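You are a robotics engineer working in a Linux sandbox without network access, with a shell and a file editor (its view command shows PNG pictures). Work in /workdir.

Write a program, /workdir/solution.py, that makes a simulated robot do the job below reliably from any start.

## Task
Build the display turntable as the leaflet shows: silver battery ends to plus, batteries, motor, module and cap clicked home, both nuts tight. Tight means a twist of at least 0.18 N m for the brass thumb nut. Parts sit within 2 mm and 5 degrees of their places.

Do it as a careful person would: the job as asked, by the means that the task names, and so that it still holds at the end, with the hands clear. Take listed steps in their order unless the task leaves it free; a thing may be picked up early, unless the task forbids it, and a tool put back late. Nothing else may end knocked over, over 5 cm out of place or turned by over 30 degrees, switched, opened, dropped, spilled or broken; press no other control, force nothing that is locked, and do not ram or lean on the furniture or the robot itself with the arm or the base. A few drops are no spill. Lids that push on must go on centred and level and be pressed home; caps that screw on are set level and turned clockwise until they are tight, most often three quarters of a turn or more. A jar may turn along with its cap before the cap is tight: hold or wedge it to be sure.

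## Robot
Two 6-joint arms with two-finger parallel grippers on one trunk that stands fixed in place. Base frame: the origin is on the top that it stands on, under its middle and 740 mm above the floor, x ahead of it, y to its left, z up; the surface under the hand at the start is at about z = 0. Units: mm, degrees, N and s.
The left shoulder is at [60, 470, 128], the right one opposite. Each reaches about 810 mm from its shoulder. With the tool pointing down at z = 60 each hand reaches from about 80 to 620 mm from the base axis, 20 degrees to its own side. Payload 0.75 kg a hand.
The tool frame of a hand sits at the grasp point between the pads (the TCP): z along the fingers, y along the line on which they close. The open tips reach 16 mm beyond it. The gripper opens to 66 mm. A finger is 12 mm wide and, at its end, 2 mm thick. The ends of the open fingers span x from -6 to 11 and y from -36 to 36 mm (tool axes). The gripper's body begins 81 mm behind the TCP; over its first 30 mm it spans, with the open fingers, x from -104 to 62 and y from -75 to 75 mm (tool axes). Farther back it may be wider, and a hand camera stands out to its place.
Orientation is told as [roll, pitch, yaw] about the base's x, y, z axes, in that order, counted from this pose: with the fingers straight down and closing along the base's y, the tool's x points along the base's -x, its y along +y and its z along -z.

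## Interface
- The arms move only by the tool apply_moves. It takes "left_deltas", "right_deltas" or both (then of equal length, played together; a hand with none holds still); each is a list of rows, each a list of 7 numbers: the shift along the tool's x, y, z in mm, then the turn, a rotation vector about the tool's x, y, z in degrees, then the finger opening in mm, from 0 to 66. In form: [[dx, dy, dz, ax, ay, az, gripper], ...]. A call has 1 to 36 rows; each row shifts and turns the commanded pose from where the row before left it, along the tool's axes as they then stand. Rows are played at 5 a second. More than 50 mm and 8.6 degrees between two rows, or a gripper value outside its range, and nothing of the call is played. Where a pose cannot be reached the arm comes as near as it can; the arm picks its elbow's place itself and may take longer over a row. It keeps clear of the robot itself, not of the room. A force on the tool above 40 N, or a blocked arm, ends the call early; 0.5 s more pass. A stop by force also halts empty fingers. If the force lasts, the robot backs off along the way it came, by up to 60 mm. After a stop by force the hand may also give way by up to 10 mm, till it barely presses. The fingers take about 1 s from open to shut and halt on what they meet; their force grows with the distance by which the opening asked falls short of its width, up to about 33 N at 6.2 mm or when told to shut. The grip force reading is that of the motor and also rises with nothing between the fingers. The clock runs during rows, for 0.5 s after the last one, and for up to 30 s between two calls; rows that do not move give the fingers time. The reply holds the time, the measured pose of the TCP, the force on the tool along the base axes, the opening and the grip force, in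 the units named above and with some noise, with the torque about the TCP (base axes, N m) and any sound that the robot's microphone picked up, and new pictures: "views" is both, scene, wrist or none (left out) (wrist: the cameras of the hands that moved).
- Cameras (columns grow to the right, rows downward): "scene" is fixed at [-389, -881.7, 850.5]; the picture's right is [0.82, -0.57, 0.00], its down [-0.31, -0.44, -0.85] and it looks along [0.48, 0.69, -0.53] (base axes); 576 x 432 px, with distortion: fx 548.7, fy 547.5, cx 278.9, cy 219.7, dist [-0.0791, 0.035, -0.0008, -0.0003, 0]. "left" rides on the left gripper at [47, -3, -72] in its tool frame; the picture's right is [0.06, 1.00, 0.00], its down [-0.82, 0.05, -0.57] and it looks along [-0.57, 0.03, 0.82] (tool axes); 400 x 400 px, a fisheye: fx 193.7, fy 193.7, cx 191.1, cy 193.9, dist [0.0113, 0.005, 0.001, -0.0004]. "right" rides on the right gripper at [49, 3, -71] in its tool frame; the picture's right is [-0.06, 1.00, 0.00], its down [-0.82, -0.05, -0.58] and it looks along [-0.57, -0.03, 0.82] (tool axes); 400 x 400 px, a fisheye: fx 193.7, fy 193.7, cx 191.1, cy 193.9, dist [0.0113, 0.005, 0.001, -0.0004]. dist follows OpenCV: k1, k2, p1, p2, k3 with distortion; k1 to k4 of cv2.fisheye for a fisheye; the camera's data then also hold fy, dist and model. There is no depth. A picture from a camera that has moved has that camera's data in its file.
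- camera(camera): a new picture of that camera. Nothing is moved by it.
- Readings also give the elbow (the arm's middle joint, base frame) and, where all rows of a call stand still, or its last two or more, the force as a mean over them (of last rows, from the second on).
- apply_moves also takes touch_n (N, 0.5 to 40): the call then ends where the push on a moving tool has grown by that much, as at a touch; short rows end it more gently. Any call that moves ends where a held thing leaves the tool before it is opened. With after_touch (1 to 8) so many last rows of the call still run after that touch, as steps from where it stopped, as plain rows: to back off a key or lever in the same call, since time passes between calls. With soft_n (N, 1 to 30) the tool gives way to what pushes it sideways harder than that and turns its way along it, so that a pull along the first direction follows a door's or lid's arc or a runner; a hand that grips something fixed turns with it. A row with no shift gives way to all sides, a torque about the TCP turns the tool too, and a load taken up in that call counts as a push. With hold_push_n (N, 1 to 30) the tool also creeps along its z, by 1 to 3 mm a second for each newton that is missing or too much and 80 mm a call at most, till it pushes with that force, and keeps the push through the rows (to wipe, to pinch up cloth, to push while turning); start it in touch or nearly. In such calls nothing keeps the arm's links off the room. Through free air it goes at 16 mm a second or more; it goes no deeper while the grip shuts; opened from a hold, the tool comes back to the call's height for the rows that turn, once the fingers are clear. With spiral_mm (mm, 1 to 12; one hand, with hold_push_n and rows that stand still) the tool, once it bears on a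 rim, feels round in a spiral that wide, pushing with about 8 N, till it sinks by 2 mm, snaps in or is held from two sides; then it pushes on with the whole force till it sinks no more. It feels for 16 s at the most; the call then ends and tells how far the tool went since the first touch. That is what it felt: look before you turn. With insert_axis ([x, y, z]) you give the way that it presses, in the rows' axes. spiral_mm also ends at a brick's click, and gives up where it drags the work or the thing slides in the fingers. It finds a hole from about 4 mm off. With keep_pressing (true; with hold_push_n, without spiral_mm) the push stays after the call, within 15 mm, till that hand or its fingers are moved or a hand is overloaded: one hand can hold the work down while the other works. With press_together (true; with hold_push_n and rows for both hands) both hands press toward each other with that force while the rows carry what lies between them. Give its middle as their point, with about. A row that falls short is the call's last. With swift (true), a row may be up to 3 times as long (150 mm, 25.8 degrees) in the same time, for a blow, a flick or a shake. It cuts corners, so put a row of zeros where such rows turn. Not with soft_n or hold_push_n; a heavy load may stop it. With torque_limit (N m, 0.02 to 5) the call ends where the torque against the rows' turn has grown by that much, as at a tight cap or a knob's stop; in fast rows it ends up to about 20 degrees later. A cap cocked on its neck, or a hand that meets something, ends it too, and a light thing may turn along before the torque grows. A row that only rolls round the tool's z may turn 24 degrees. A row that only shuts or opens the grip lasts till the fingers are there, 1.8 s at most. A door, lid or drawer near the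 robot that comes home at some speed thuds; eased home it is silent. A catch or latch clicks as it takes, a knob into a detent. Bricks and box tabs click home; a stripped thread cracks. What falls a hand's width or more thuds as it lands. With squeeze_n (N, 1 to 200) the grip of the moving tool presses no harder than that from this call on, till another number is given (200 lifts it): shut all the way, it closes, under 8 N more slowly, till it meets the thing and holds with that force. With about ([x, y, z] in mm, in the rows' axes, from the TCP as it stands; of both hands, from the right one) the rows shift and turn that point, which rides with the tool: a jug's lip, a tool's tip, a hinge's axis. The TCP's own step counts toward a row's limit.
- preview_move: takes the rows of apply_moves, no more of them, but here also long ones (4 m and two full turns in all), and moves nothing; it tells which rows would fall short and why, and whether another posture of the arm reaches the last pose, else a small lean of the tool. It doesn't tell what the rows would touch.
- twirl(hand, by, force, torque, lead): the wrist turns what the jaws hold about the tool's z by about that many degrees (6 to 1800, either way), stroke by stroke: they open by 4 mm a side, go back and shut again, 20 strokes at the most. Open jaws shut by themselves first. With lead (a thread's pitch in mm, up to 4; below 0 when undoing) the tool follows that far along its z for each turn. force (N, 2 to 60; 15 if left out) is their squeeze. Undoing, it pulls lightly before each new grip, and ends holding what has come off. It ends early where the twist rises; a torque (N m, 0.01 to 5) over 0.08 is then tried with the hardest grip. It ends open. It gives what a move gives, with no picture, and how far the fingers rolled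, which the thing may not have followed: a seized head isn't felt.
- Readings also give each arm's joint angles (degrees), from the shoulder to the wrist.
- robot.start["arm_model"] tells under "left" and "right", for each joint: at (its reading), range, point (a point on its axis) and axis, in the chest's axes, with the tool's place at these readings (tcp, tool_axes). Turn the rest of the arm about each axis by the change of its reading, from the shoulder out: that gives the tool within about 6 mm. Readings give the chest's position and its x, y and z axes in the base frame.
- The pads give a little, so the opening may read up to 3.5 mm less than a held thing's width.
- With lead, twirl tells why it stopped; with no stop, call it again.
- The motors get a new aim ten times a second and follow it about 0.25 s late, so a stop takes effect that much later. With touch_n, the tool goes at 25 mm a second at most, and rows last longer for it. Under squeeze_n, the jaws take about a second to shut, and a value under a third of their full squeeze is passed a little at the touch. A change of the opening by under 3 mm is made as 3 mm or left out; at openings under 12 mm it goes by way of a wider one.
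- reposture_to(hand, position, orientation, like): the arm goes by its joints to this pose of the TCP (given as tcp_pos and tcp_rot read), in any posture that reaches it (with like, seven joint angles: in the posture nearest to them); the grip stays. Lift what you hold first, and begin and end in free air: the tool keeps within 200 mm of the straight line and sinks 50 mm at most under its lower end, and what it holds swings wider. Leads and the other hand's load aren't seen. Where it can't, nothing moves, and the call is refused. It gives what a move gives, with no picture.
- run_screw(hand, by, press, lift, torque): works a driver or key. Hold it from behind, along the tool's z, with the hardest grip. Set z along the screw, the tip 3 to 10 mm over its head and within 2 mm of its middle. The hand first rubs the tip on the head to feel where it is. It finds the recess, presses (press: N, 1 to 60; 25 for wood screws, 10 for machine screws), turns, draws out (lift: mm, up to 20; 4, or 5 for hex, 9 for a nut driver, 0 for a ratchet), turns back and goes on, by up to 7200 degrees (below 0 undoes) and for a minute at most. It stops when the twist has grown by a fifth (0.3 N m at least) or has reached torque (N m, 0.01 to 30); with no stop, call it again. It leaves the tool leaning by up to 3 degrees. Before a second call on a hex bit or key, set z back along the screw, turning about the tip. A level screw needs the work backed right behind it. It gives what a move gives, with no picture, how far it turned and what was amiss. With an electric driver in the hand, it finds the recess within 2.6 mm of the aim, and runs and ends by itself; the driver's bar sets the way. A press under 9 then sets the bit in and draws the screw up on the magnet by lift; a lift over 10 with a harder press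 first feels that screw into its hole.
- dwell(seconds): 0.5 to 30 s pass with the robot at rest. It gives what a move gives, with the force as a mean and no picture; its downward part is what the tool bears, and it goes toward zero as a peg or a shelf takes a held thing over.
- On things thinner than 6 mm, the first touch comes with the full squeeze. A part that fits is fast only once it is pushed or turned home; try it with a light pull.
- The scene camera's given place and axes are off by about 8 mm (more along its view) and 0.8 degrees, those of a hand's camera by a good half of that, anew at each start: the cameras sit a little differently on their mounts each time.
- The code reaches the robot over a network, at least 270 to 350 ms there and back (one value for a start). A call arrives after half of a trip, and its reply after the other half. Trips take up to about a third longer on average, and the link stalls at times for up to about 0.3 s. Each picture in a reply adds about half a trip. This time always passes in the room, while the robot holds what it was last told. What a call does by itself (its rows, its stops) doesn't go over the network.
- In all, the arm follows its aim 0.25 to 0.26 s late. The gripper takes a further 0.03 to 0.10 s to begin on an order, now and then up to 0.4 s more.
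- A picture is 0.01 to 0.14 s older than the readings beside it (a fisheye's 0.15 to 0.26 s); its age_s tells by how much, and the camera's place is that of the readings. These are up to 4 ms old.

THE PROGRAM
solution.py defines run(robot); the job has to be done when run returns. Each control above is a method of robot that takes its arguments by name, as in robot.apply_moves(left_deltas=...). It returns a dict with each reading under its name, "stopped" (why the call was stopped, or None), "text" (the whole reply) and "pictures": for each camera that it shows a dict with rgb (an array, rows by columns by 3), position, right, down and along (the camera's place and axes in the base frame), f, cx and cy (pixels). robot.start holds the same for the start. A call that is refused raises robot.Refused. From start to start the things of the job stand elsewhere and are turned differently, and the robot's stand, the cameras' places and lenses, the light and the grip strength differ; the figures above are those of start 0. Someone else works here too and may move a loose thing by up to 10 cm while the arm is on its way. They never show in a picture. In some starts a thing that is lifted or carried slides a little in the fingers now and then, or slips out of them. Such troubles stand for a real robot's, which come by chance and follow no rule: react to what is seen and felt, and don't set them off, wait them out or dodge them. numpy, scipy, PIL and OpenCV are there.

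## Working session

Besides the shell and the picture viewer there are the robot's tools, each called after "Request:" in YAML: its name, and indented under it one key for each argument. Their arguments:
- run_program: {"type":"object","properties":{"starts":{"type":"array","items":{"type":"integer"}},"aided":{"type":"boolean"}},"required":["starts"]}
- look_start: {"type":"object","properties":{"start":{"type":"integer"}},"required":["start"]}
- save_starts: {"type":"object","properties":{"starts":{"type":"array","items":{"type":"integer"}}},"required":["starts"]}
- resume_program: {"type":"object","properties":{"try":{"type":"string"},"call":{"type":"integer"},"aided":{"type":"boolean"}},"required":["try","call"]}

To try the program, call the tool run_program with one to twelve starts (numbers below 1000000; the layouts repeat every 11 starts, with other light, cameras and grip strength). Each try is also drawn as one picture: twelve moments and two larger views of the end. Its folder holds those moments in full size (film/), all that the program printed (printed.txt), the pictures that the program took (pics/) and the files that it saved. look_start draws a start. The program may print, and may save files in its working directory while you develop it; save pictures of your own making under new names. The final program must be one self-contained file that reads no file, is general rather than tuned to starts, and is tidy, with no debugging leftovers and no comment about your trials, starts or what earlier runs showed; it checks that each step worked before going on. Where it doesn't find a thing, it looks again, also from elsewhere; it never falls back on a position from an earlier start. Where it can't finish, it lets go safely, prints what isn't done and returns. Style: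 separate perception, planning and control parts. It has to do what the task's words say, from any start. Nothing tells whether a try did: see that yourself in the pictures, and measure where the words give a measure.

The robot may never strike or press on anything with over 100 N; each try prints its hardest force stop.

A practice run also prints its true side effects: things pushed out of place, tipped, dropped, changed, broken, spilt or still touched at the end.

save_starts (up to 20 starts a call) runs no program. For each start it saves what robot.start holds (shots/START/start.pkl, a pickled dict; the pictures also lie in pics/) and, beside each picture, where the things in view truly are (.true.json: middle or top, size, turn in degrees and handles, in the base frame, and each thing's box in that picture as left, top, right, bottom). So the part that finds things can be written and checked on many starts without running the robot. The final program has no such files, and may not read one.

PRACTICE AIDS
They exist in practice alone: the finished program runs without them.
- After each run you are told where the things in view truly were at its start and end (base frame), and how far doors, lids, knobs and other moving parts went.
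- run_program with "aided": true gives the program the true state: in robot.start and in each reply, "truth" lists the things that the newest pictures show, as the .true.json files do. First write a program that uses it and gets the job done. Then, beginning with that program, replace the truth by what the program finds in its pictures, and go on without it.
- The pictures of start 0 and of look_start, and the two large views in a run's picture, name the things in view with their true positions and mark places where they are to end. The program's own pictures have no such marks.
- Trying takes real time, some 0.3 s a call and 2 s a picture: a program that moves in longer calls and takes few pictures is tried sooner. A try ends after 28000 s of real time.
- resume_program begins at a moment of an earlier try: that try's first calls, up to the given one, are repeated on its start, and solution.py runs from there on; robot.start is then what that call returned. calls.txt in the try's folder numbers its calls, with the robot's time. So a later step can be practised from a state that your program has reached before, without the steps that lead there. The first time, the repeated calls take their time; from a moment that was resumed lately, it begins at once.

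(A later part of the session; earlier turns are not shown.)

```bash
cd /workdir && cat src/35_finding.py
```

```text
# Large parts first, since they explain what would pass for small ones; look-alikes together.
SEARCH_ORDER = [(PLATTER,), (RED,), (BLUE,), (PLATE,), (WHITE,), (BATTERY,), (MODULE,),
                (YELLOW, NUT, MOTOR), (CAP, BALL)]
CLOSE_RANGE = 115.0


@dataclass
class Blob:
    """A patch of paint in a picture."""
    picture: Picture
    point: np.ndarray
    strength: float

    def at_height(self, height):
        eye = self.picture.eye
        return eye + (self.point - eye) * (height - eye[2]) / (self.point[2] - eye[2])

    def shows_any(self, things):
        """Whether the line of sight to the blob meets one of these things."""
        line = self.at_height(np.arange(-4.0, self.picture.eye[2], 2)[:, None])
        return any(shape.distance(carry(inverse(frame), line)).min() < 3 for shape, frame in things)


def find_blobs(picture, kind, height=16.0):
    """Patches of the paint and the size that a kind of part has."""
    above = picture.eye[2] - height
    scale = max(above / 170, kind.patch / 9)
    points, pixels = picture.plan(picture.eye, [2.6 * above] * 2, height, scale)
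    paint = picture.paint(kind.paint, pixels) * picture.shows(pixels)
    radius = kind.patch / scale
    inner = cv2.GaussianBlur(np.float32(paint), (0, 0), 0.5 * radius)
    around = [cv2.warpAffine(inner, np.c_[np.eye(2), 1.8 * radius * way[:2]], inner.shape[::-1])
              for way in circle(8)]
    strength = inner - np.max([a + b for a, b in zip(around[:4], around[4:])], 0) / 2
    peaks = (inner == cv2.dilate(inner, np.ones((2 * int(radius) + 1,) * 2))) & (strength > 0.25)
    return [Blob(picture, point, float(value)) for point, value in zip(points[peaks], strength[peaks])]


def likeness(kind, frame, picture, paints=None):
    """How well the picture shows a kind's paints where they would be: up to 1."""
    value, from_below = 1.0, carry(inverse(frame), picture.eye)[2] < kind.height
    for paint in paints or kind.spots:
        pixels = picture.project(carry(frame, kind.spots[paint]))[None]
        shown = picture.shows(pixels)
        share = picture.paint(paint, pixels)[shown].mean() if shown.any() else 0.25
        value *= max(0.4 + 0.6 * min(share / 0.65, 1), 0.8 * from_below)
    return value


def doubt(kind, across, along, tilt, yaw):
    """The spread for a fit of a kind of part; turns that do not show get none."""
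    return (across, across, along, 0.01 if kind in (BATTERY, BALL) else tilt,
            0.01 if kind is BALL else tilt, 0.01 if kind.symmetry == 24 else yaw)


def unrolled(kind, rotation):
    """A battery's roll about its own axis means nothing, so its y is taken to be level."""
    axis = rotation[:, 0]
    return turn(Z * heading(axis)) @ turn(Y * (angle_between(axis, Z) - 90)) if kind is BATTERY else rotation


def rest_poses(workplace, kind, blob):
    """Poses in which a part may stand if that blob is its patch, each with how unsure it is.

    A part stands upright, or leans on the mat's edge.
    """
    patch = kind.patch_middle
    yaws = [0] if kind.is_round else range(0, 360, 24)

    def resting(rotation, floor):
        rotation = unrolled(kind, rotation)
        lowest = (kind.shape.skin @ rotation[2]).min() if rotation[2, 2] < 0.9999 else 0
        return pose(rotation, blob.at_height(floor - lowest + rotation[2] @ patch) - rotation @ patch)

    local = carry(inverse(workplace.mat), blob.point)[:2]
    beyond = abs(local) - BOARD_SIZE / 2
    floors = [floor for floor, sign in ((BOARD_TOP, 1), (0.0, -1)) if sign * beyond.max() < 14]
    poses = [(resting(turn(Z * yaw), floor), doubt(kind, 4, 1.5, 0.3, 12))
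             for floor in floors for yaw in yaws]
    for axis in (0, 1):
        if -10 < beyond[axis] < kind.radius + 10 and beyond[1 - axis] < kind.radius and kind is not BALL:
            hinge = np.cross(Z, workplace.mat[:3, axis] * np.sign(local[axis]))
            steepest = min(np.arcsin(min(BOARD_TOP / (0.85 * kind.radius), 1)) / RAD, 52)
            for tilt in np.arange(steepest, 0.4 * steepest, -13):
                poses += [(resting(turn(hinge * tilt) @ turn(Z * yaw), 0.0), doubt(kind, 4, 2, 7, 12))
                          for yaw in yaws]
    return poses


def search_reaches(kind, point, picture):
    """How far in pixels each round of a fit looks for the edges of a part that is about at that point."""
    pixel = length(point - picture.eye) / picture.focal[0]
    return np.clip(np.array([4, 3, 2, 1.4, 1, 0.8]) * np.clip(kind.patch / 12 / pixel, 0.4, 1.6), 0.8, 7)


def footing(workplace, kind, frame, is_level):
    """How well the ground would bear a part at that pose: up to 1."""
    touch = ramp(abs(workplace.from_ground(carry(frame, kind.shape.skin)).min()), 9, 3.5)
    return touch * (0.6 + 0.4 * ramp(abs(workplace.from_ground(frame[None, :3, 3])[0]), 6, 3) if is_level else 0.93)


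def recognise(workplace, kind, blob, pictures):
    """The part of that kind whose pose best explains a blob."""
    poses = rest_poses(workplace, kind, blob)
    looks = [likeness(kind, guess, blob.picture) for guess, _ in poses]
    parts = []
    for (guess, spread), look in zip(poses, looks):
        if look > max(looks) - 0.25 or kind.is_round:
            fit = fit_shape(kind.shape, guess, pictures, spread, search_reaches(kind, blob.point, blob.picture))
            score = fit.score * max(likeness(kind, fit.pose, picture) for picture in pictures)
            score *= ramp(blob.strength, -0.1, 0.55) * footing(workplace, kind, fit.pose, tilt_of(guess) < 1)
            parts.append(Part(kind, fit.pose, score))
    return max(parts, key=lambda part: part.score)


def sight(workplace, kind, pictures, known, spot):
    """Parts of one kind that pictures seem to show, apart from the known things."""
    blobs = [blob for picture in pictures for blob in find_blobs(picture, kind)
             if workplace.could_lie_at(blob.point)
             and (spot is None or length((blob.point - spot)[:2]) < CLOSE_RANGE)]
    blobs.sort(key=lambda blob: -blob.strength / length(blob.point - blob.picture.eye))
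    tried, parts = [], []
    for blob in blobs:
        again = sum(length(blob.point - point) < kind.patch + 6 for point in tried)
        if again < 2 and len(tried) < (20 if kind is BALL else 10) and not blob.shows_any(known):
            tried.append(blob.point)
            parts.append(recognise(workplace, kind, blob, [blob.picture] if spot is None else pictures))
    return [part for part in parts if part.score > 0.35]


def take_stock(workplace, pictures, kinds, spot=None):
    """The loose parts of these kinds that pictures show.

    Pictures that one arm took of one spot are used together; else each is judged by itself.
    """
    found, unjudged = [], list(SEARCH_ORDER)
    for group in SEARCH_ORDER:
        unjudged.remove(group)
        if set(group) & set(kinds):
            later = [kind for other in unjudged if set(other) & set(kinds) for kind in other]
            others = [part for part in workplace.loose if part.kind not in (*group, *later)]
            known = workplace.assembly() + workplace.furniture() + [
                (part.kind.shape, part.pose) for part in others + found]
            parts = [part for kind in group if workplace.needed(kind)
                     for part in sight(workplace, kind, pictures, known, spot)]
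            for part in sorted(parts, key=lambda part: -part.score):
                if not any(part.overlaps(other) for other in found if other.kind in group):
                    found.append(part)
    return found


def unexplained_patches(workplace, kind, pictures):
    """Points clear of known things at which two pictures show a kind's paint, with those pictures.

    The plainest come first.
    """
    blobs = [blob for picture in pictures for height in (16.0, 60.0) if picture.eye[2] > height + 60
             for blob in find_blobs(picture, kind, height)]
    lines = [blob.at_height(np.arange(0.0, 125)[:, None]) for blob in blobs]
    patches = []
    for (a, line), (b, other) in itertools.combinations(zip(blobs, lines), 2):
        apart = np.linalg.norm(line - other, axis=1)
        point = (line + other)[apart.argmin()] / 2
        if (apart.min() < 3 + 0.3 * kind.patch and workplace.could_lie_at(point)
                and angle_between(point - a.picture.eye, point - b.picture.eye) > 12
                and workplace.room(point[None])[0] > 0):
            farthest = max(length(point - blob.picture.eye) for blob in (a, b))
            patches.append((a.strength * b.strength / farthest, point, [a.picture, b.picture]))
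    chosen = []
    for _, point, views in sorted(patches, key=lambda patch: -patch[0]):
        if all(length(point - other) > kind.patch + 6 for other, _ in chosen):
            chosen.append((point, views))
    return chosen


def attitudes(kind):
    """Rotations in which a fallen part may lie, evenly spread. Only small parts turn over."""
    step = np.clip(400 / kind.radius, 9, 22.5)
    for tilt in np.arange(0, 1 if kind is BALL else 181 if kind.radius < 20 else 37, step):
        for way in np.linspace(0, 360, max(round(360 / step * np.sin(tilt * RAD)), 1), endpoint=False):
            for yaw in [0] if kind.is_round else range(0, 360, 24):
                yield unrolled(kind, turn(Z * way) @ turn(Y * tilt) @ turn(Z * yaw))


def stray_poses(workplace, kind, point):
    """Poses of a fallen part whose paint shows at that point: just there, or on the ground under it."""
    for rotation in attitudes(kind):
        shows_whole = len(kind.spots) == 1 and rotation[2, 2] < 0.5
        frame = pose(rotation, point - rotation @ (kind.height / 2 * Z if shows_whole else kind.patch_middle))
        yield frame
        drop = carry(frame, kind.shape.skin)[:, 2].min() - workplace.floor(point)
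        if 3 < abs(drop) < 15:
            yield moved(frame, -drop * Z)


def rest_likelihood(workplace, kind, frame):
    """Up to 1; less if a part would be sunk into something, or is small and would topple."""
    skin = carry(frame, kind.shape.skin)
    distance = workplace.distance(skin)
    feet = skin[distance < distance.min() + 2] - skin.mean(0)
    overhang = (feet @ circle(16).T).min(0).max() * (kind.radius < 20)
    return ramp(np.mean(distance < -2.5), 0.3, 0.05) * (1 - 0.15 * ramp(overhang, 0, 3))


def find_strays(workplace, kind, pictures, spot=None):
    """A list with a part that has fallen over or onto something, or an empty one. This search is slow."""
    patches = [(point, views) for point, views in unexplained_patches(workplace, kind, pictures)
               if spot is None or length((point - spot)[:2]) < CLOSE_RANGE]
    parts, spread = [], doubt(kind, 5, 5, 9, 12)
    for point, views in patches[:3] or ([] if spot is None else [(spot, pictures)]):
        reaches = search_reaches(kind, point, views[0])

        def judged(guess, reaches):
            fit = fit_shape(kind.shape, guess, views, spread, reaches, workplace.assembly())
            looks = np.mean([likeness(kind, fit.pose, view) for view in views]) * ramp(fit.points, 20, 50)
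            return Part(kind, fit.pose, fit.score * looks * rest_likelihood(workplace, kind, fit.pose))

        rough = [judged(guess, reaches[:3:2]) for guess in stray_poses(workplace, kind, point)]
        parts += [judged(part.pose, reaches) for part in sorted(rough, key=lambda part: -part.score)[:12]]
    log("  strays", [(p.position.round().tolist(), round(tilt_of(p.pose)), round(p.score, 2)) for p in sorted(parts, key=lambda part: -part.score)[:3]])
    rivals = [other for other in workplace.loose if other in workplace.candidates(other.kind)]
    parts = [part for part in parts if part.score > max(
        (other.score + 0.06 for other in rivals if other.overlaps(part) and other.score > 0.34), default=0.4)]
    return sorted(parts, key=lambda part: part.score)[-1:]


def track(part, picture, between_fingers=False):
    """Brings a part's pose up to date; tells whether the picture shows it about where it was.

    Between the fingers it may be too dark or hidden for that, and a faint sign of it will do.
    """
    fit = fit_shape(part.kind.shape, part.pose, [picture], doubt(part.kind, 2.5, 0.4, 0.6, 5))
    score = fit.score * (0.8 if part.has_tumbled else likeness(part.kind, fit.pose, picture, [part.kind.paint]))
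    log("  track", gap(part.pose, fit.pose), fit.score, score, fit.points)
    found = score > 0.28 and length(gap(part.pose, fit.pose)[:3]) < 4
    if found:
        part.pose = fit.pose
    return found or (between_fingers and (fit.score > 0.2 or fit.points < 25))


def shows_hole(part, picture):
    """Whether a picture shows a hole in the middle of a part's underside."""
    place = fit_shape(part.kind.shape, part.pose, [picture], (2, 2, 2, 4, 1, 0.01)).pose
    inner, outer = (picture.grey(carry(place, points)) for points in (disc(3.6), 7 * circle(24)))
    log("  hole", inner.min(), np.percentile(outer, (10, 30, 50)))
    return inner.min() < 0.6 * np.percentile(outer, 30)


def hub_told(nut, pictures):
    """A nut's pose as it is, or turned over about its disc if the pictures show the hub on that side."""
    over = nut.pose @ shift(0, 0, 17.2) @ pose(turn(X * 180))
    fits = [fit_shape(NUT.shape, frame, pictures, doubt(NUT, 2, 2, 2, 1), (2, 1.4, 1, 0.8))
            for frame in (nut.pose, over)]
    as_is, turned = (fit.score * fit.points ** 0.55 for fit in fits)
    log("  hub", as_is, turned)
    return fits[1].pose if turned > as_is else nut.pose


def glitter(point, picture):
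    """How well a picture shows the bright and dark flecks of a steel ball at that point: up to 1."""
    return ramp(np.log(picture.grey(point + disc(3.2)) + 8).std(), 0.05, 0.13)


def squared_up(kind, held):
    """A part's pose in the hand once the closing jaws have brought it into line."""
    closing = held[1, :3]
    rotation = held[:3, :3] @ turn_between(kind.face(closing), closing)
    middle = carry(inverse(held), Fingers.PAD) * Z
    return pose(rotation, carry(held, middle) * (X + Z) - rotation @ middle)


def fit_in_hand(kind, held, pictures, spread, starts, reaches=(2.5, 2, 1.4, 1, 0.8)):
    """The best fit of a part between the jaws, from these shifts (x, z) of a pose in the hand."""
    views, pads = [picture.from_hand() for picture in pictures], shift(*Fingers.PAD)
    return max((fit_shape(kind.marks or kind.shape, held, views, spread, reaches,
                          start=shift(x, 0, z) @ held, pivot=pads) for x, z in starts),
               key=lambda fit: fit.score)


def find_grasp(kind, expected, pictures):
    """How a part sits between the jaws that have just closed on it."""
    swing = 0.1 if kind.marks else 1
    return fit_in_hand(kind, expected, pictures, (1, 0.3, 0.5, swing / 2, swing, swing),
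                       [(0, 0), (2, 0), (-2, 0)]).pose


def find_slide(kind, held, pictures):
    """The new pose of a part that has slid along the fingers or swung between them, or None."""
    if kind is BALL:  # it mirrors whatever is near, and its seat is wide
        return None
    firm = fit_in_hand(kind, held, pictures, (0.05, 0.05, 0.05, 0.05, 0.05, 0.05), [(0, 0)], (0.8,))
    slid = fit_in_hand(kind, held, pictures, (0.3, 0.2, 4, 0.1, 0.1 if kind.marks else 8, 0.3),
                       [(0, z) for z in (0, 2.5, 5, 7.5, -3)])
    way = gap(held, slid.pose)
    log("  inhand", way, firm.score, slid.score)
    clearly = slid.score > max(firm.score + 0.14, 0.4) and (length(way[:3]) > 1.5 or length(way[3:]) > 4)
    return slid.pose if clearly else None


def refit_chassis(workplace, pictures, hiders=()):
    """The fit of the chassis to newer pictures, from where it was."""
    shape, place = workplace.landmark()
    hiders = [*(thing for thing in workplace.assembly() if thing[0] is not shape), *hiders]
    fit = fit_shape(shape, place, pictures, (2, 2, 0.3, 0.1, 0.1, 1 if shape is not PLATTER.shape else 0.1),
                    hiders=hiders)
    log("  chassis", gap(place, fit.pose), fit.score, fit.points)
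    fit.pose = levelled(fit.pose @ inverse(place) @ workplace.chassis)
    return fit


def find_post(post, place, picture, hiders):
    """The level step by which a picture shows a post to be off its place; zero if it does not show it."""
    fit = max((fit_shape(post, place, [picture], (2, 2, 0.1, 0.01, 0.01, 0.01), (2.5, 2, 1.4, 1, 0.8), hiders,
                         start=moved(place, step)) for step in (0 * X, *(1.5 * circle(4)))),
              key=lambda fit: fit.score)
    log("  post", (fit.pose - place)[:3, 3], fit.score, fit.points)
    return (fit.pose - place)[:3, 3] * (X + Y) * (fit.score > 0.33 and fit.points > 24)


def find_in_seat(workplace, kind, seat, pictures, play):
    """The six-vector by which a part is off its seat, or None if the pictures do not show it there.

    `play` is how far over the seat it may stand.
    """
    place = workplace.chassis @ seat
    fit = max((fit_shape(kind.shape, moved(place, up * Z), pictures, doubt(kind, 2, 2, 3, 4),
                         hiders=workplace.assembly()) for up in np.arange(0, play + 1, 3)),
              key=lambda fit: fit.score)
    if kind is BALL:
        score = 0.5 * min(glitter(carry(place, kind.patch_middle), picture) for picture in pictures)
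    else:
        score = fit.score * max(likeness(kind, fit.pose, picture) for picture in pictures)
    log("  seated", gap(place, fit.pose), fit.score, score / max(fit.score, 1e-3), fit.points)
    return gap(place, fit.pose) if score > 0.25 else None


def square_turn(square, frame, pictures):
    """How a square is turned on a round part that is at that pose."""
    fits = [fit_shape(square, frame @ spin(yaw), pictures, (1, 1, 1, 0.3, 0.3, 10), (2, 1.4, 1, 0.8))
            for yaw in range(0, 90, 15)]
    log("  square", [(round(f.score, 2), round(heading(f.pose[:3, 0]) % 90, 1)) for f in fits])
    return spin(heading((inverse(frame) @ max(fits, key=lambda fit: fit.score).pose)[:3, 0]))
```

```bash
cd /workdir && cat src/60_crew.py
```

```text
class Crew:
    """Both arms in the workplace: one works while the other keeps out of its way."""

    def __init__(self, robot):
        self.arms = [Arm(robot, side) for side in ("left", "right")]
        self.workplace = None

    def nearest(self, point):
        return min(self.arms, key=lambda arm: length(point - arm.chain.shoulder))

    def get_clear(self, arm, opening):
        """Lifts a hand till it is in free air, with its fingers as they are and at that opening."""
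        widest = max(opening, arm.width)
        heights = np.arange(0, 121, 15)
        height = next((up for up in heights if loaded_clearance(
            self.workplace, arm, moved(arm.hand, up * Z), widest) > (4 if arm.knows_aim else 15)), heights[-1])
        if height:
            arm.rise(height)
        if not arm.knows_aim:
            arm.reposture(arm.aim)

    def move(self, arm, goal, opening=None, look=False):
        opening = arm.opening if opening is None else opening
        self.get_clear(arm, opening)
        return arm.follow(plan_travel(self.workplace, arm, goal, opening), opening, look)

    def park(self, arm):
        if length((arm.hand - rest_pose(arm))[:3, 3]) > 50:
            self.move(arm, rest_pose(arm))

    def travel(self, arm, goal, opening=None, look=False):
        for other in self.arms:
            if other is not arm:
                self.park(other)
        return self.move(arm, goal, opening, look)

    def view(self, arm, point, offset, roll, lean=(0, 0, 0)):
        """A list with a picture of a point, or an empty one if the arm cannot get there."""
        hand = viewpoint(self.workplace, arm, point, np.array(offset, float), roll, np.array(lean, float))
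        try:
            return [] if hand is None else [self.travel(arm, hand, 66, look=True)]
        except Trouble as trouble:
            log("  no view", trouble)
            return []

    def close_views(self, arm, point, distance):
        """Pictures of a point from two sides, with the hand about so far from it."""
        roll = np.clip(roll_of(arm, arm.hand), -90, 90)
        offsets = [(30, 0, distance), (0, 0, distance - 15)] if distance > 100 else [(0, 0, distance), (10, 0, distance - 15)]
        pictures = self.view(arm, point, offsets[0], roll)
        for side in (-np.copysign(1, roll), np.copysign(1, roll)):
            if len(pictures) < 2:
                pictures += self.view(arm, point, offsets[1], roll + 85 * side)
        if not pictures:
            raise Trouble(f"the {arm.side} arm gets no view of {point.round()}")
        return pictures


class Scout:
    """Takes the cameras round the workplace and keeps the knowledge of it up to date."""

    # Views of the chassis that tell most about an arm: roll, distance and lean.
    CALIBRATION_VIEWS = [(0, 150, (0, 0, 0)), (70, 140, (0, 0, 0)), (140, 140, (0, 0, 0)),
                         (30, 170, (0, 14, 0)), (0, 130, (20, 0, 0)), (0, 130, (-20, 0, 0)),
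                         (-30, 120, (0, -24, 0)), (-70, 140, (0, 0, 0)), (-140, 140, (0, 0, 0))]

    def __init__(self, crew):
        self.crew = crew
        self.staggers = itertools.cycle((0.0, 1.0, -1.0, 0.5))

    @property
    def workplace(self):
        return self.crew.workplace

    def get_bearings(self):
        """Calibrates both arms on the chassis and gives them one frame."""
        left, right = self.crew.arms
        for arm in (left, right):
            self._learn_fingers(arm, arm.picture())
            arm.reposture(arm.solve(rest_pose(arm)))
        for arm in (right, left):
            self._calibrate(arm)
        right.chain.relocate(left.calibration.chassis @ inverse(right.calibration.chassis))

    @staticmethod
    def _learn_fingers(arm, picture):
        fit = find_fingers(picture)
        if fit:
            arm.calibration.add_fingers(picture, fit)
            arm.calibration.solve()

    def _calibrate(self, arm):
        calibration, side = arm.calibration, np.sign(arm.chain.shoulder[1])
        self._learn_fingers(arm, arm.play([], 66, still=3, look=True))
        for x, y in ((340, 90), (330, 20), (260, 60), (400, 160), (260, 160)):
            hand = aimed(arm, np.array([x, y * side, BOARD_TOP]), (35, 0, 200), 25 * side)
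            while arm.chain.stretch(hand) > 0.97:
                hand = moved(hand, -10 * outward(arm, hand[:3, 3]))
            picture = arm.go(hand, look=True)
            fit = search_chassis(picture, chassis_guesses(picture))
            if fit:
                break
        else:
            raise Trouble(f"the {arm.side} hand's camera does not find the chassis")
        calibration.add_chassis(picture, fit)
        calibration.solve()
        for roll, distance, lean in self.CALIBRATION_VIEWS:
            self.crew.workplace = Workplace(calibration.chassis)
            for picture in self.crew.view(arm, carry(calibration.chassis, DECK * Z), (35, 0, distance), roll, lean):
                if not calibration.finger_views:
                    self._learn_fingers(arm, picture)
                    picture.locate(calibration)
                fit = (search_chassis(picture, [calibration.chassis])
                       or search_chassis(picture, chassis_guesses(picture)))
                if fit:
                    calibration.add_chassis(picture, fit)
                    calibration.solve()
        log("calibrated", arm.side, calibration.values, len(calibration.chassis_views), len(calibration.finger_views))
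        if len(calibration.chassis_views) < 4 or not calibration.finger_views:
            raise Trouble(f"the {arm.side} arm could not be calibrated")
        self.crew.workplace = Workplace(calibration.chassis)
        if arm.side == "right":
            self.crew.park(arm)

    def survey(self):
        """Looks over the whole bench for the parts that are still needed; returns the pictures."""
        stagger = next(self.staggers)
        points, pictures = survey_points(self.workplace, stagger), []
        for arm in self.crew.arms:
            for point, roll in points[::1 if arm.side == "left" else -1]:
                if self.crew.nearest(point) is arm:
                    pictures += self.crew.view(arm, point, (20, 0, 155), roll)
        self.workplace.loose = []
        self.workplace.note(take_stock(self.workplace, pictures, [kind for kind, _ in LEAFLET]))
        log("SURVEY", len(pictures), [(p.kind.name, p.position.round().tolist(), round(p.score, 2)) for p in self.workplace.loose])
        return pictures

    def hunt(self, kind):
        """Searches the whole bench for a kind of part, however it lies."""
        pictures = self.survey()
        if not self.workplace.candidates(kind):
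            self.workplace.note(find_strays(self.workplace, kind, pictures))

    def look_around(self, kind, point):
        """Searches the surroundings of a point for a kind of part, however it lies."""
        arm, pictures = self.crew.nearest(point), []
        for roll in (-110, 0, 110):
            pictures += self.crew.view(arm, point, (-10, 0, 125), roll)
        self.workplace.note(take_stock(self.workplace, pictures, [kind]))
        if sum(part.score > 0.45 for part in self.workplace.candidates(kind)) < self.workplace.needed(kind):
            self.workplace.note(find_strays(self.workplace, kind, pictures, point))

    def inspect(self, arm, part):
        """Takes a close look at a part and its neighbours; returns the part as it is now."""
        workplace, kind, spot = self.workplace, part.kind, part.middle
        pictures = self.crew.close_views(arm, part.position + kind.height * Z, kind.viewing_distance)
        kinds = {other.kind for other in workplace.loose if length(other.middle - spot) < 220}
        found = take_stock(workplace, pictures, kinds, spot)
        log("  inspect", arm.side, [(p.kind.name, p.position.round(1).tolist(), round(tilt_of(p.pose)), round(p.score, 2)) for p in found])

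        def is_it(other):
            return other.kind is kind and length((other.middle - spot)[:2]) < 30

        workplace.forget(part)
        workplace.note([other for other in found if not is_it(other)])
        same = list(filter(is_it, found))
        score = max((other.score for other in same), default=0)
        if score < 0.55 and not (same and kind is BALL):
            same += [stray for stray in find_strays(workplace, kind, pictures, spot) if stray.score > score + 0.06]
        best = max(same, key=lambda other: other.score, default=None)
        if best:
            workplace.note([best])
        elif not any(other.kind is kind or other.overlaps(part) for other in found) and part.score > 0.45:
            self.look_around(kind, spot)
        if not best or not is_it(best):
            raise Trouble(f"the {kind.name} is not where it was seen")
        if kind is PLATTER:
            best.pose = best.pose @ square_turn(SQUARE_HOLE, best.pose, pictures)
        if kind is NUT:
            best.pose = hub_told(best, pictures)
        if kind is CAP:
            self._tell_ends(arm, best, pictures)
        return best

    def _tell_ends(self, arm, part, pictures):
        """Finds out which end of a part is the underside, by looking for its hole."""
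        reverse = shift(0, 0, part.kind.height) @ pose(turn(X * 180))
        is_lying = 65 < tilt_of(part.pose) < 115
        away = outward(arm, part.position)
        if part.pose[:3, 2] @ (away if is_lying else -Z) < 0:
            part.pose = part.pose @ reverse
        if is_lying:
            pictures = self.crew.view(arm, part.position, (-25, 0, 35), wrap(heading(part.pose[:3, 2]) - heading(away)))
        if not any(shows_hole(part, picture) for picture in pictures):
            part.pose = part.pose @ reverse

    def check_chassis(self, pictures, hiders=()):
        """Follows small shifts of the chassis; tells whether it may still be about where it was."""
        fit = refit_chassis(self.workplace, pictures, hiders)
        if fit.score > 0.42 and fit.points > 120:
            self.workplace.move_chassis(fit.pose)
        return fit.score > 0.22 or fit.points < 200

    def sight_seat(self, arm, seat, picture):
        """Brings the chassis's pose up to date from a picture that a loaded hand took over a seat."""
        kind, workplace = arm.load, self.workplace
        hiders = [(kind.shape, picture.hand @ arm.held)]
        if kind is not PLATE and not self.check_chassis([picture], hiders):
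            raise Misfit("the chassis is not where it was")
        if kind.post:
            step = find_post(kind.post, workplace.chassis @ seat, picture, hiders)
            workplace.move_chassis(moved(workplace.chassis, step))

    def find_chassis_again(self):
        centre = carry(self.workplace.chassis, DECK * Z)
        for picture in self.crew.view(self.crew.nearest(centre), centre, (35, 0, 190), 0):
            fit = search_chassis(picture, [self.workplace.chassis, *chassis_guesses(picture)])
            if fit:
                self.workplace.move_chassis(levelled(fit.pose))

    def seat_error(self, arm, kind, seat, play=0.0):
        """The six-vector by which a part is off its seat, or None if a close look does not show it there."""
        top = carry(self.workplace.chassis @ seat, kind.height * Z)
        pictures = self.crew.close_views(arm, top, kind.viewing_distance)
        if not kind.is_large:
            self.check_chassis(pictures, [(kind.shape, self.workplace.chassis @ seat)])
        return find_in_seat(self.workplace, kind, seat, pictures, play)

    def shaft_turn(self):
        """How the square that takes the platter is turned on the chassis."""
        gear = next(part for part in self.workplace.built if part.kind is RED)
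        top = carry(gear.pose, 48 * Z)
        pictures = self.crew.close_views(self.crew.nearest(top), top, 32)
        self.check_chassis(pictures)
        square = gear.pose @ square_turn(SQUARE_SHAFT, gear.pose, pictures)
        return spin(heading((inverse(self.workplace.chassis) @ square)[:3, 0]))
```

```bash
cd /workdir && cat src/70_builder.py
```

```text
class Handler:
    """Picks parts up, brings them to places and lets them go."""

    # Where to try, from the aim, when a part does not go on; how to turn one with a square hole.
    PECKS = [shift(*step) for step in (0 * X, 0 * X, *(1.5 * circle(6)[[0, 3, 1, 4, 2, 5]]))]
    TWISTS = [spin(angle) for angle in (0, 0, 13, -13, 26, -26, 39, -39)]
    NUDGING, PUSHING = 11.0, 33.0  # N
    MOUTH = 6.3  # mm over its seat: a part that is lower than this is not just standing on a rim

    def __init__(self, crew, scout):
        self.crew, self.scout = crew, scout
        self.origin = None  # where the last part was picked up

    @property
    def workplace(self):
        return self.crew.workplace

    def pick(self, arm, part, grip):
        kind, workplace = part.kind, self.workplace
        workplace.mishaps.append(part.pose @ grip)
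        hover = within_reach(workplace, arm, moved(part.pose @ grip, 45 * way_out(part, grip)))
        opening = widest_opening(workplace, hover, kind.span(grip), (30, 20, 14, 9), part)
        if not track(part, self.crew.travel(arm, hover, opening, look=True)):
            raise Trouble(f"the {kind.name} has moved")
        self._straddle(arm, part, grip)
        opening = arm.opening
        arm.set_opening(0)
        pictures = [arm.look()]
        log("  closed", arm.width, arm.force)
        if not -3.5 < arm.width - kind.span(grip) < 1.5:
            arm.set_opening(opening)
            raise Trouble(f"the fingers missed the {kind.name}")
        workplace.forget(part)
        arm.load, arm.held, self.origin = kind, squared_up(kind, inverse(arm.hand) @ part.pose), part.pose
        pictures.append(arm.rise(30, look=True))
        arm.check_hold()
        arm.held = find_grasp(kind, arm.held, pictures)
        workplace.mishaps.pop()

    def _straddle(self, arm, part, grip):
        """Brings the open fingers down on both sides of a part, stopping short of the ground."""
        for _ in range(3):
            goal, way = part.pose @ grip, way_out(part, grip)
            opening = widest_opening(self.workplace, goal, part.kind.span(grip), (16, 12, 9), part)
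            short = np.clip(1 - self.workplace.from_ground(carry(goal, Fingers(opening).surface())).min(), 0, 2.5)
            arm.go(moved(goal, 22 * way), opening, stride=14)
            arm.approach(goal, PAD, 15, short, way)
            is_there = track(part, arm.look(), between_fingers=True)
            miss = (arm.miss(part.pose @ grip, PAD) + short * way) @ arm.hand[:3, :3]
            log("  miss", miss, arm.force)
            if is_there and (abs(miss) < (1.8, 3.5, 2.5)).all():
                return
            arm.rise(22, way=way)
            if not is_there:
                raise Trouble(f"the {part.kind.name} has moved")
        raise Trouble(f"the fingers do not get down to the {part.kind.name}")

    @staticmethod
    def has_slid(arm, picture):
        """Looks at the load, and once more if it seems to have slid; notes how it sits now."""
        arm.check_hold()
        if find_slide(arm.load, arm.held, [picture]) is None:
            return False
        held = find_slide(arm.load, arm.held, [picture, arm.rise(15, look=True)])
        if held is not None:
            log("  SLID", gap(arm.held, held))
            arm.held = held
        return held is not None

    def bring(self, arm, targets, height):
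        """Takes the load to some height over one of these poses; returns that one, and a picture."""
        for _ in range(3):
            hands = [target @ inverse(arm.held) for target in targets]
            goal = easiest(self.workplace, arm, hands, arm.span + 4, slack=2.0)[1]
            if goal is None:
                raise Trouble(f"the {arm.load.name} cannot be put there as it is held")
            target = goal @ arm.held
            picture = self.crew.travel(arm, within_reach(self.workplace, arm, moved(goal, height * Z)), look=True)
            if not self.has_slid(arm, picture):
                break
        return target, picture

    def put_down(self, arm, targets):
        """Sets the load down on the bench at one of these poses."""
        target, _ = self.bring(arm, targets, 26)
        arm.approach(target @ inverse(arm.held), arm.held[:3, 3], 18, 4)
        self.let_down(arm)

    def let_down(self, arm):
        """Lowers the load where it is till something bears it, and lets it go."""
        skin = carry(arm.hand @ arm.held, arm.load.shape.skin)
        drop = (skin[:, 2] - self.workplace.floor(skin)).min()
        arm.heard = ""
        arm.descend(moved(arm.hand, -drop * Z), arm.held[:3, 3], -6, steering=0, stride=2)
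        part = Part(arm.load, arm.hand @ arm.held)
        self.release(arm)
        self.workplace.note([part])

    def release(self, arm):
        opening = widest_opening(self.workplace, arm.hand, arm.span, (16, 12, 9, 6))
        arm.load = None
        arm.relax()
        arm.set_opening(opening)
        arm.rise(30)

    def insert(self, arm, seat, standing_off=0.0):
        """Puts the load into its seat on the chassis, or on it if it stands off by so much."""
        kind, workplace = arm.load, self.workplace
        hover = kind.guide + kind.overhang + 24
        for peck in self.TWISTS if kind is PLATTER else self.PECKS:
            target, picture = self.bring(arm, turns_of(workplace.chassis @ seat @ peck, kind.symmetry), hover)
            tried = inverse(workplace.chassis) @ target
            self.scout.sight_seat(arm, seat, picture)
            target, is_in = workplace.chassis @ tried, False
            with suppress(Stopped):
                is_in = self._line_up(arm, target, hover - 8) and self._enter(arm, target, standing_off)
            if is_in or arm.has_lost_load():
                return self.release(arm)
            arm.rise(max(hover - (arm.hand @ arm.held - target)[2, 3], 2))
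        raise Misfit(f"the {kind.name} does not go into its place")

    @staticmethod
    def _line_up(arm, target, height):
        """Brings the load down to just over what it goes on; tells whether it is in line there."""
        goal, point, guide = target @ inverse(arm.held), arm.held[:3, 3], arm.load.guide
        for _ in range(3):
            arm.approach(goal, point, height, guide + 1.5)
            log("  at", -arm.miss(goal, point))
            if length(arm.miss(goal, point)[:2]) < 1.1:
                return True
            arm.rise(height - guide + 3)
        return False

    def _enter(self, arm, target, standing_off):
        """Lets the load down, and pushes it if it has to click; tells whether it went on."""
        kind, goal, point = arm.load, target @ inverse(arm.held), arm.held[:3, 3]
        height = arm.descend(goal, point, -3.5 if kind.clicks else standing_off - 3, steering=0, stride=2)
        log("  down", height, arm.heard)
        if arm.has_lost_load():
            return False
        if not kind.clicks:
            return height < max(standing_off + 0.9, 4.5)
        with suppress(Stopped):
            if height < kind.guide + 1 and arm.push(goal, point, self.NUDGING, self.MOUTH) <= self.MOUTH:
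                arm.push(goal, point, self.PUSHING)
        return "snap" in arm.heard or -arm.miss(goal, point)[2] < 1.5

    def press_home(self, arm, kind, seat):
        """Presses a part that stands in its seat with the shut fingertips; tells whether it is home."""
        crown = self.workplace.chassis @ seat @ shift(*kind.crown)
        hands = [turned @ spin(90) @ pitch(lean) @ pose(POINTING_DOWN) @ shift(*-Fingers.TIP)
                 for turned in turns_of(crown, 2 if kind.length else 24) for lean in LEANS[:5]]
        goal = easiest(self.workplace, arm, hands, 0, slack=2.0)[1]
        if goal is None:
            raise Trouble(f"the {kind.name} cannot be pressed")
        self.crew.travel(arm, within_reach(self.workplace, arm, moved(goal, (kind.guide + 24) * Z)), 0)
        with suppress(Stopped):
            arm.approach(goal, Fingers.TIP, kind.guide + 16, -3)
            arm.push(goal, Fingers.TIP, self.PUSHING)
        height = -arm.miss(goal, Fingers.TIP)[2]
        arm.relax()
        arm.rise(25)
        return "snap" in arm.heard or height < 1.5


class NutDriver:
    """Turns a thumb nut down its stud with the wrist, and tight."""

    STROKE = 300.0       # degrees
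    SINKS = 0.8          # mm a stroke
    START = 6.0          # mm over the plate, where the thread takes the nut
    TIGHT = 0.31         # N m as read; a third of it is the wrist's own friction
    AMPLE = 0.36
    GRIP = np.array([0.0, 0.0, Fingers.TIP_Z + NUT.tips + 1])  # the nut's underside, from the tool

    def __init__(self, crew, scout, seat):
        self.crew, self.scout, self.seat = crew, scout, seat
        self.arm = crew.nearest(self.foot)

    @property
    def foot(self):
        return carry(self.crew.workplace.chassis, self.seat[:3, 3])

    def drive(self):
        self.run_down(np.clip(self.height(), 0.3, self.START))
        twist = self.tighten()
        if self.height() > 2.5 or twist < self.TIGHT:
            raise Trouble("the nut is not tight")
        return True

    def height(self):
        """How far the nut stands over the plate."""
        error = self.scout.seat_error(self.arm, NUT, self.seat, play=self.START)
        if error is None:
            raise Trouble("the nut is not to be seen on its stud")
        return error[2]

    def hand_at(self, height, roll):
        return aimed(self.arm, self.foot + height * Z, self.GRIP, roll)

    def come_down(self, height, roll):
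        arm, goal = self.arm, self.hand_at(height, roll)
        hover = within_reach(self.crew.workplace, arm, moved(goal, 26 * Z))
        self.crew.travel(arm, hover, NUT.width + 16)
        arm.approach(goal, self.GRIP, 16, 1)

    def grip(self, height):
        arm = self.arm
        for leeway in (1.2, 1.2, 1.5, 2, 2.5, 2.5):
            goal = self.hand_at(height, roll_of(arm, arm.hand))
            if length(arm.miss(goal, self.GRIP)) > leeway:
                arm.align(goal, self.GRIP, onward=0 * Z)
        log("  grip", -arm.miss(goal, self.GRIP))
        arm.set_opening(0)
        if not -3.5 < arm.width - NUT.width < 1.5:
            self.let_go()
            raise Trouble("the fingers missed the nut")
        arm.bear_down(arm.hand, self.GRIP, 3)

    def let_go(self):
        self.arm.relax(NUT.width + 16)

    def run_down(self, height):
        """Turns the nut till it meets resistance."""
        arm = self.arm
        self.come_down(height, self.STROKE / 2)
        for _ in range(12):
            self.grip(height)
            try:
                arm.roll(self.STROKE, rate=23 if height > 2 else 12, torque_limit=0.08)
            except Stopped:
                log("  snug", height, carry(arm.hand, self.GRIP) - self.foot, arm.joints[5], arm.torque[2], arm.width)
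                self.let_go()
                return arm.rise(20)
            log("  stroke", height, carry(arm.hand, self.GRIP) - self.foot, arm.joints[5], arm.torque[2], arm.width)
            self.let_go()
            height = max(height - self.SINKS, 0.3)
            arm.roll(-self.STROKE)
        arm.rise(20)
        raise Trouble("the nut does not run down its thread")

    def tighten(self):
        """Short twists, since the hand rolls off a nut that no longer turns; returns the hardest."""
        arm, hardest = self.arm, 0.0
        self.come_down(0.3, 30)
        for _ in range(4):
            self.grip(0.3)
            for _ in range(3):
                arm.roll(5, rate=3, still=0)
                log("  twist", arm.torque[2], (arm.aim - arm.joints) @ arm.chain.clockwise, carry(arm.hand, self.GRIP) - self.foot, arm.width)
                hardest = max(hardest, arm.torque[2])
            self.let_go()
            if hardest > self.AMPLE:
                break
        arm.rise(20)
        return hardest


class Builder:
    """Works through the leaflet, step by step."""

    def __init__(self, robot):
        self.crew = Crew(robot)
        self.scout = Scout(self.crew)
        self.handler = Handler(self.crew, self.scout)
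        self.steps = list(LEAFLET)

    @property
    def workplace(self):
        return self.crew.workplace

    def build(self):
        self.scout.get_bearings()
        self.scout.survey()
        while self.steps:
            self.install(*self.steps[0])
            self.steps.pop(0)

    def install(self, kind, seat):
        if kind is PLATTER:
            seat = seat @ self.persist(self.scout.shaft_turn, 3)
        seat = self.persist(lambda: self.deliver(kind, seat), 12)
        if kind is NUT:
            self.persist(NutDriver(self.crew, self.scout, seat).drive, 3)
        self.workplace.add_built(Part(kind, self.workplace.chassis @ seat))

    def persist(self, action, attempts):
        """Repeats an action till it returns a result."""
        last = None
        for _ in range(attempts):
            try:
                result = action()
                if result is not None:
                    return result
            except Trouble as trouble:
                print(f"Trying again: {trouble}.")
                log("TROUBLE", trouble)
                last = trouble
                self.empty_hands()
                if isinstance(trouble, Misfit):
                    self.scout.find_chassis_again()
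        raise last or Trouble("a part does not get nearer to its seat")

    def deliver(self, kind, seat):
        """Takes a part toward its seat; once it is there, returns the pose it has on the chassis."""
        arm, part = self.choose(kind, seat)
        part = self.scout.inspect(arm, part)
        targets = turns_of(self.workplace.chassis @ seat, kind.symmetry)
        way = plan_delivery(self.workplace, arm, self.crew.arms, part, targets)
        log("PLAN", kind.name, arm.side, way.cost, way.grip is not None and (angle_between(way.grip[:3, 2], -Z) // 1, kind.span(way.grip)), way.stopovers and (way.stopovers[0][:3, 3], tilt_of(way.stopovers[0])))
        if way.grip is None:
            raise Trouble(f"no way to grip the {kind.name} is free")
        self.handler.pick(arm, part, way.grip)
        if way.stopovers:
            return self.handler.put_down(arm, way.stopovers)
        play = NutDriver.START if kind is NUT else 0.0
        self.handler.insert(arm, seat, play)
        return self.confirm(arm, kind, seat, play)

    def confirm(self, arm, kind, seat, play):
        """Looks whether a part is in its seat, and presses it home if it has not clicked.

        Returns its pose on the chassis.
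        """
        has_clicked = kind.clicks and "snap" in arm.heard
        is_home = has_clicked or not kind.clicks
        for _ in range(3):
            with suppress(Trouble):
                error = self.scout.seat_error(arm, kind, seat, play)
                if error is not None and not is_home:
                    is_home = self.handler.press_home(arm, kind, seat)
                elif error is not None and (kind.clicks or kind.tolerates(error)):
                    return seat @ levelled(nudge(error)) if kind.is_large else seat
        log("NOT SEATED?")
        if has_clicked:
            print(f"The {kind.name} has clicked, though the pictures do not confirm that it is in its seat.")
            return seat
        self.scout.look_around(kind, carry(self.workplace.chassis, seat[:3, 3]))
        raise Trouble(f"the {kind.name} has not stayed in its seat")

    def choose(self, kind, seat):
        """The arm and the part that suit a step best."""
        for _ in range(2):
            if not self.workplace.candidates(kind):
                self.scout.hunt(kind)
        pairs = [(arm, part) for part in self.workplace.candidates(kind) for arm in self.crew.arms]
        if not pairs:
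            raise Trouble(f"no {kind.name} is to be seen")
        targets = turns_of(self.workplace.chassis @ seat, kind.symmetry)

        def cost(pair):
            arm, part = pair
            direct = plan_carry(self.workplace, arm, part, targets, 2 * RELAY_COST).cost
            return min(direct, RELAY_COST + 1 + length(part.position - arm.chain.shoulder) / 200)

        return min(pairs, key=cost)

    def empty_hands(self):
        """After a trouble: puts down a part that is still held, and looks where a lost one fell."""
        for arm in self.crew.arms:
            spots = free_spots(self.workplace, Part(arm.load, arm.hand), [arm])[:3] if arm.load else []
            for targets in [*(turns_of(spot, 24) for spot in spots), [self.handler.origin]]:
                if arm.load and not arm.has_lost_load():
                    with suppress(Trouble):
                        self.handler.put_down(arm, targets)
            if arm.has_lost_load():
                kind, below = arm.load, (arm.hand @ arm.held)[:3, 3] * (X + Y)
                log("LOST", arm.load.name, arm.hand[:3, 3], carry(inverse(self.workplace.chassis), below))
                arm.load = None
                self.scout.look_around(kind, below + BOARD_TOP * Z)
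            elif arm.load:
                self.handler.let_down(arm)

    def withdraw(self):
        with suppress(Trouble):
            self.empty_hands()
        for arm in self.crew.arms:
            with suppress(Trouble):
                self.crew.park(arm)


def run(robot):
    builder = Builder(robot)
    try:
        builder.build()
    except (Trouble, robot.Refused) as trouble:
        print(f"Stopped: {trouble}.")
        print("Not done:", ", ".join(kind.name for kind, _ in builder.steps))
    if builder.workplace:
        builder.withdraw()
```

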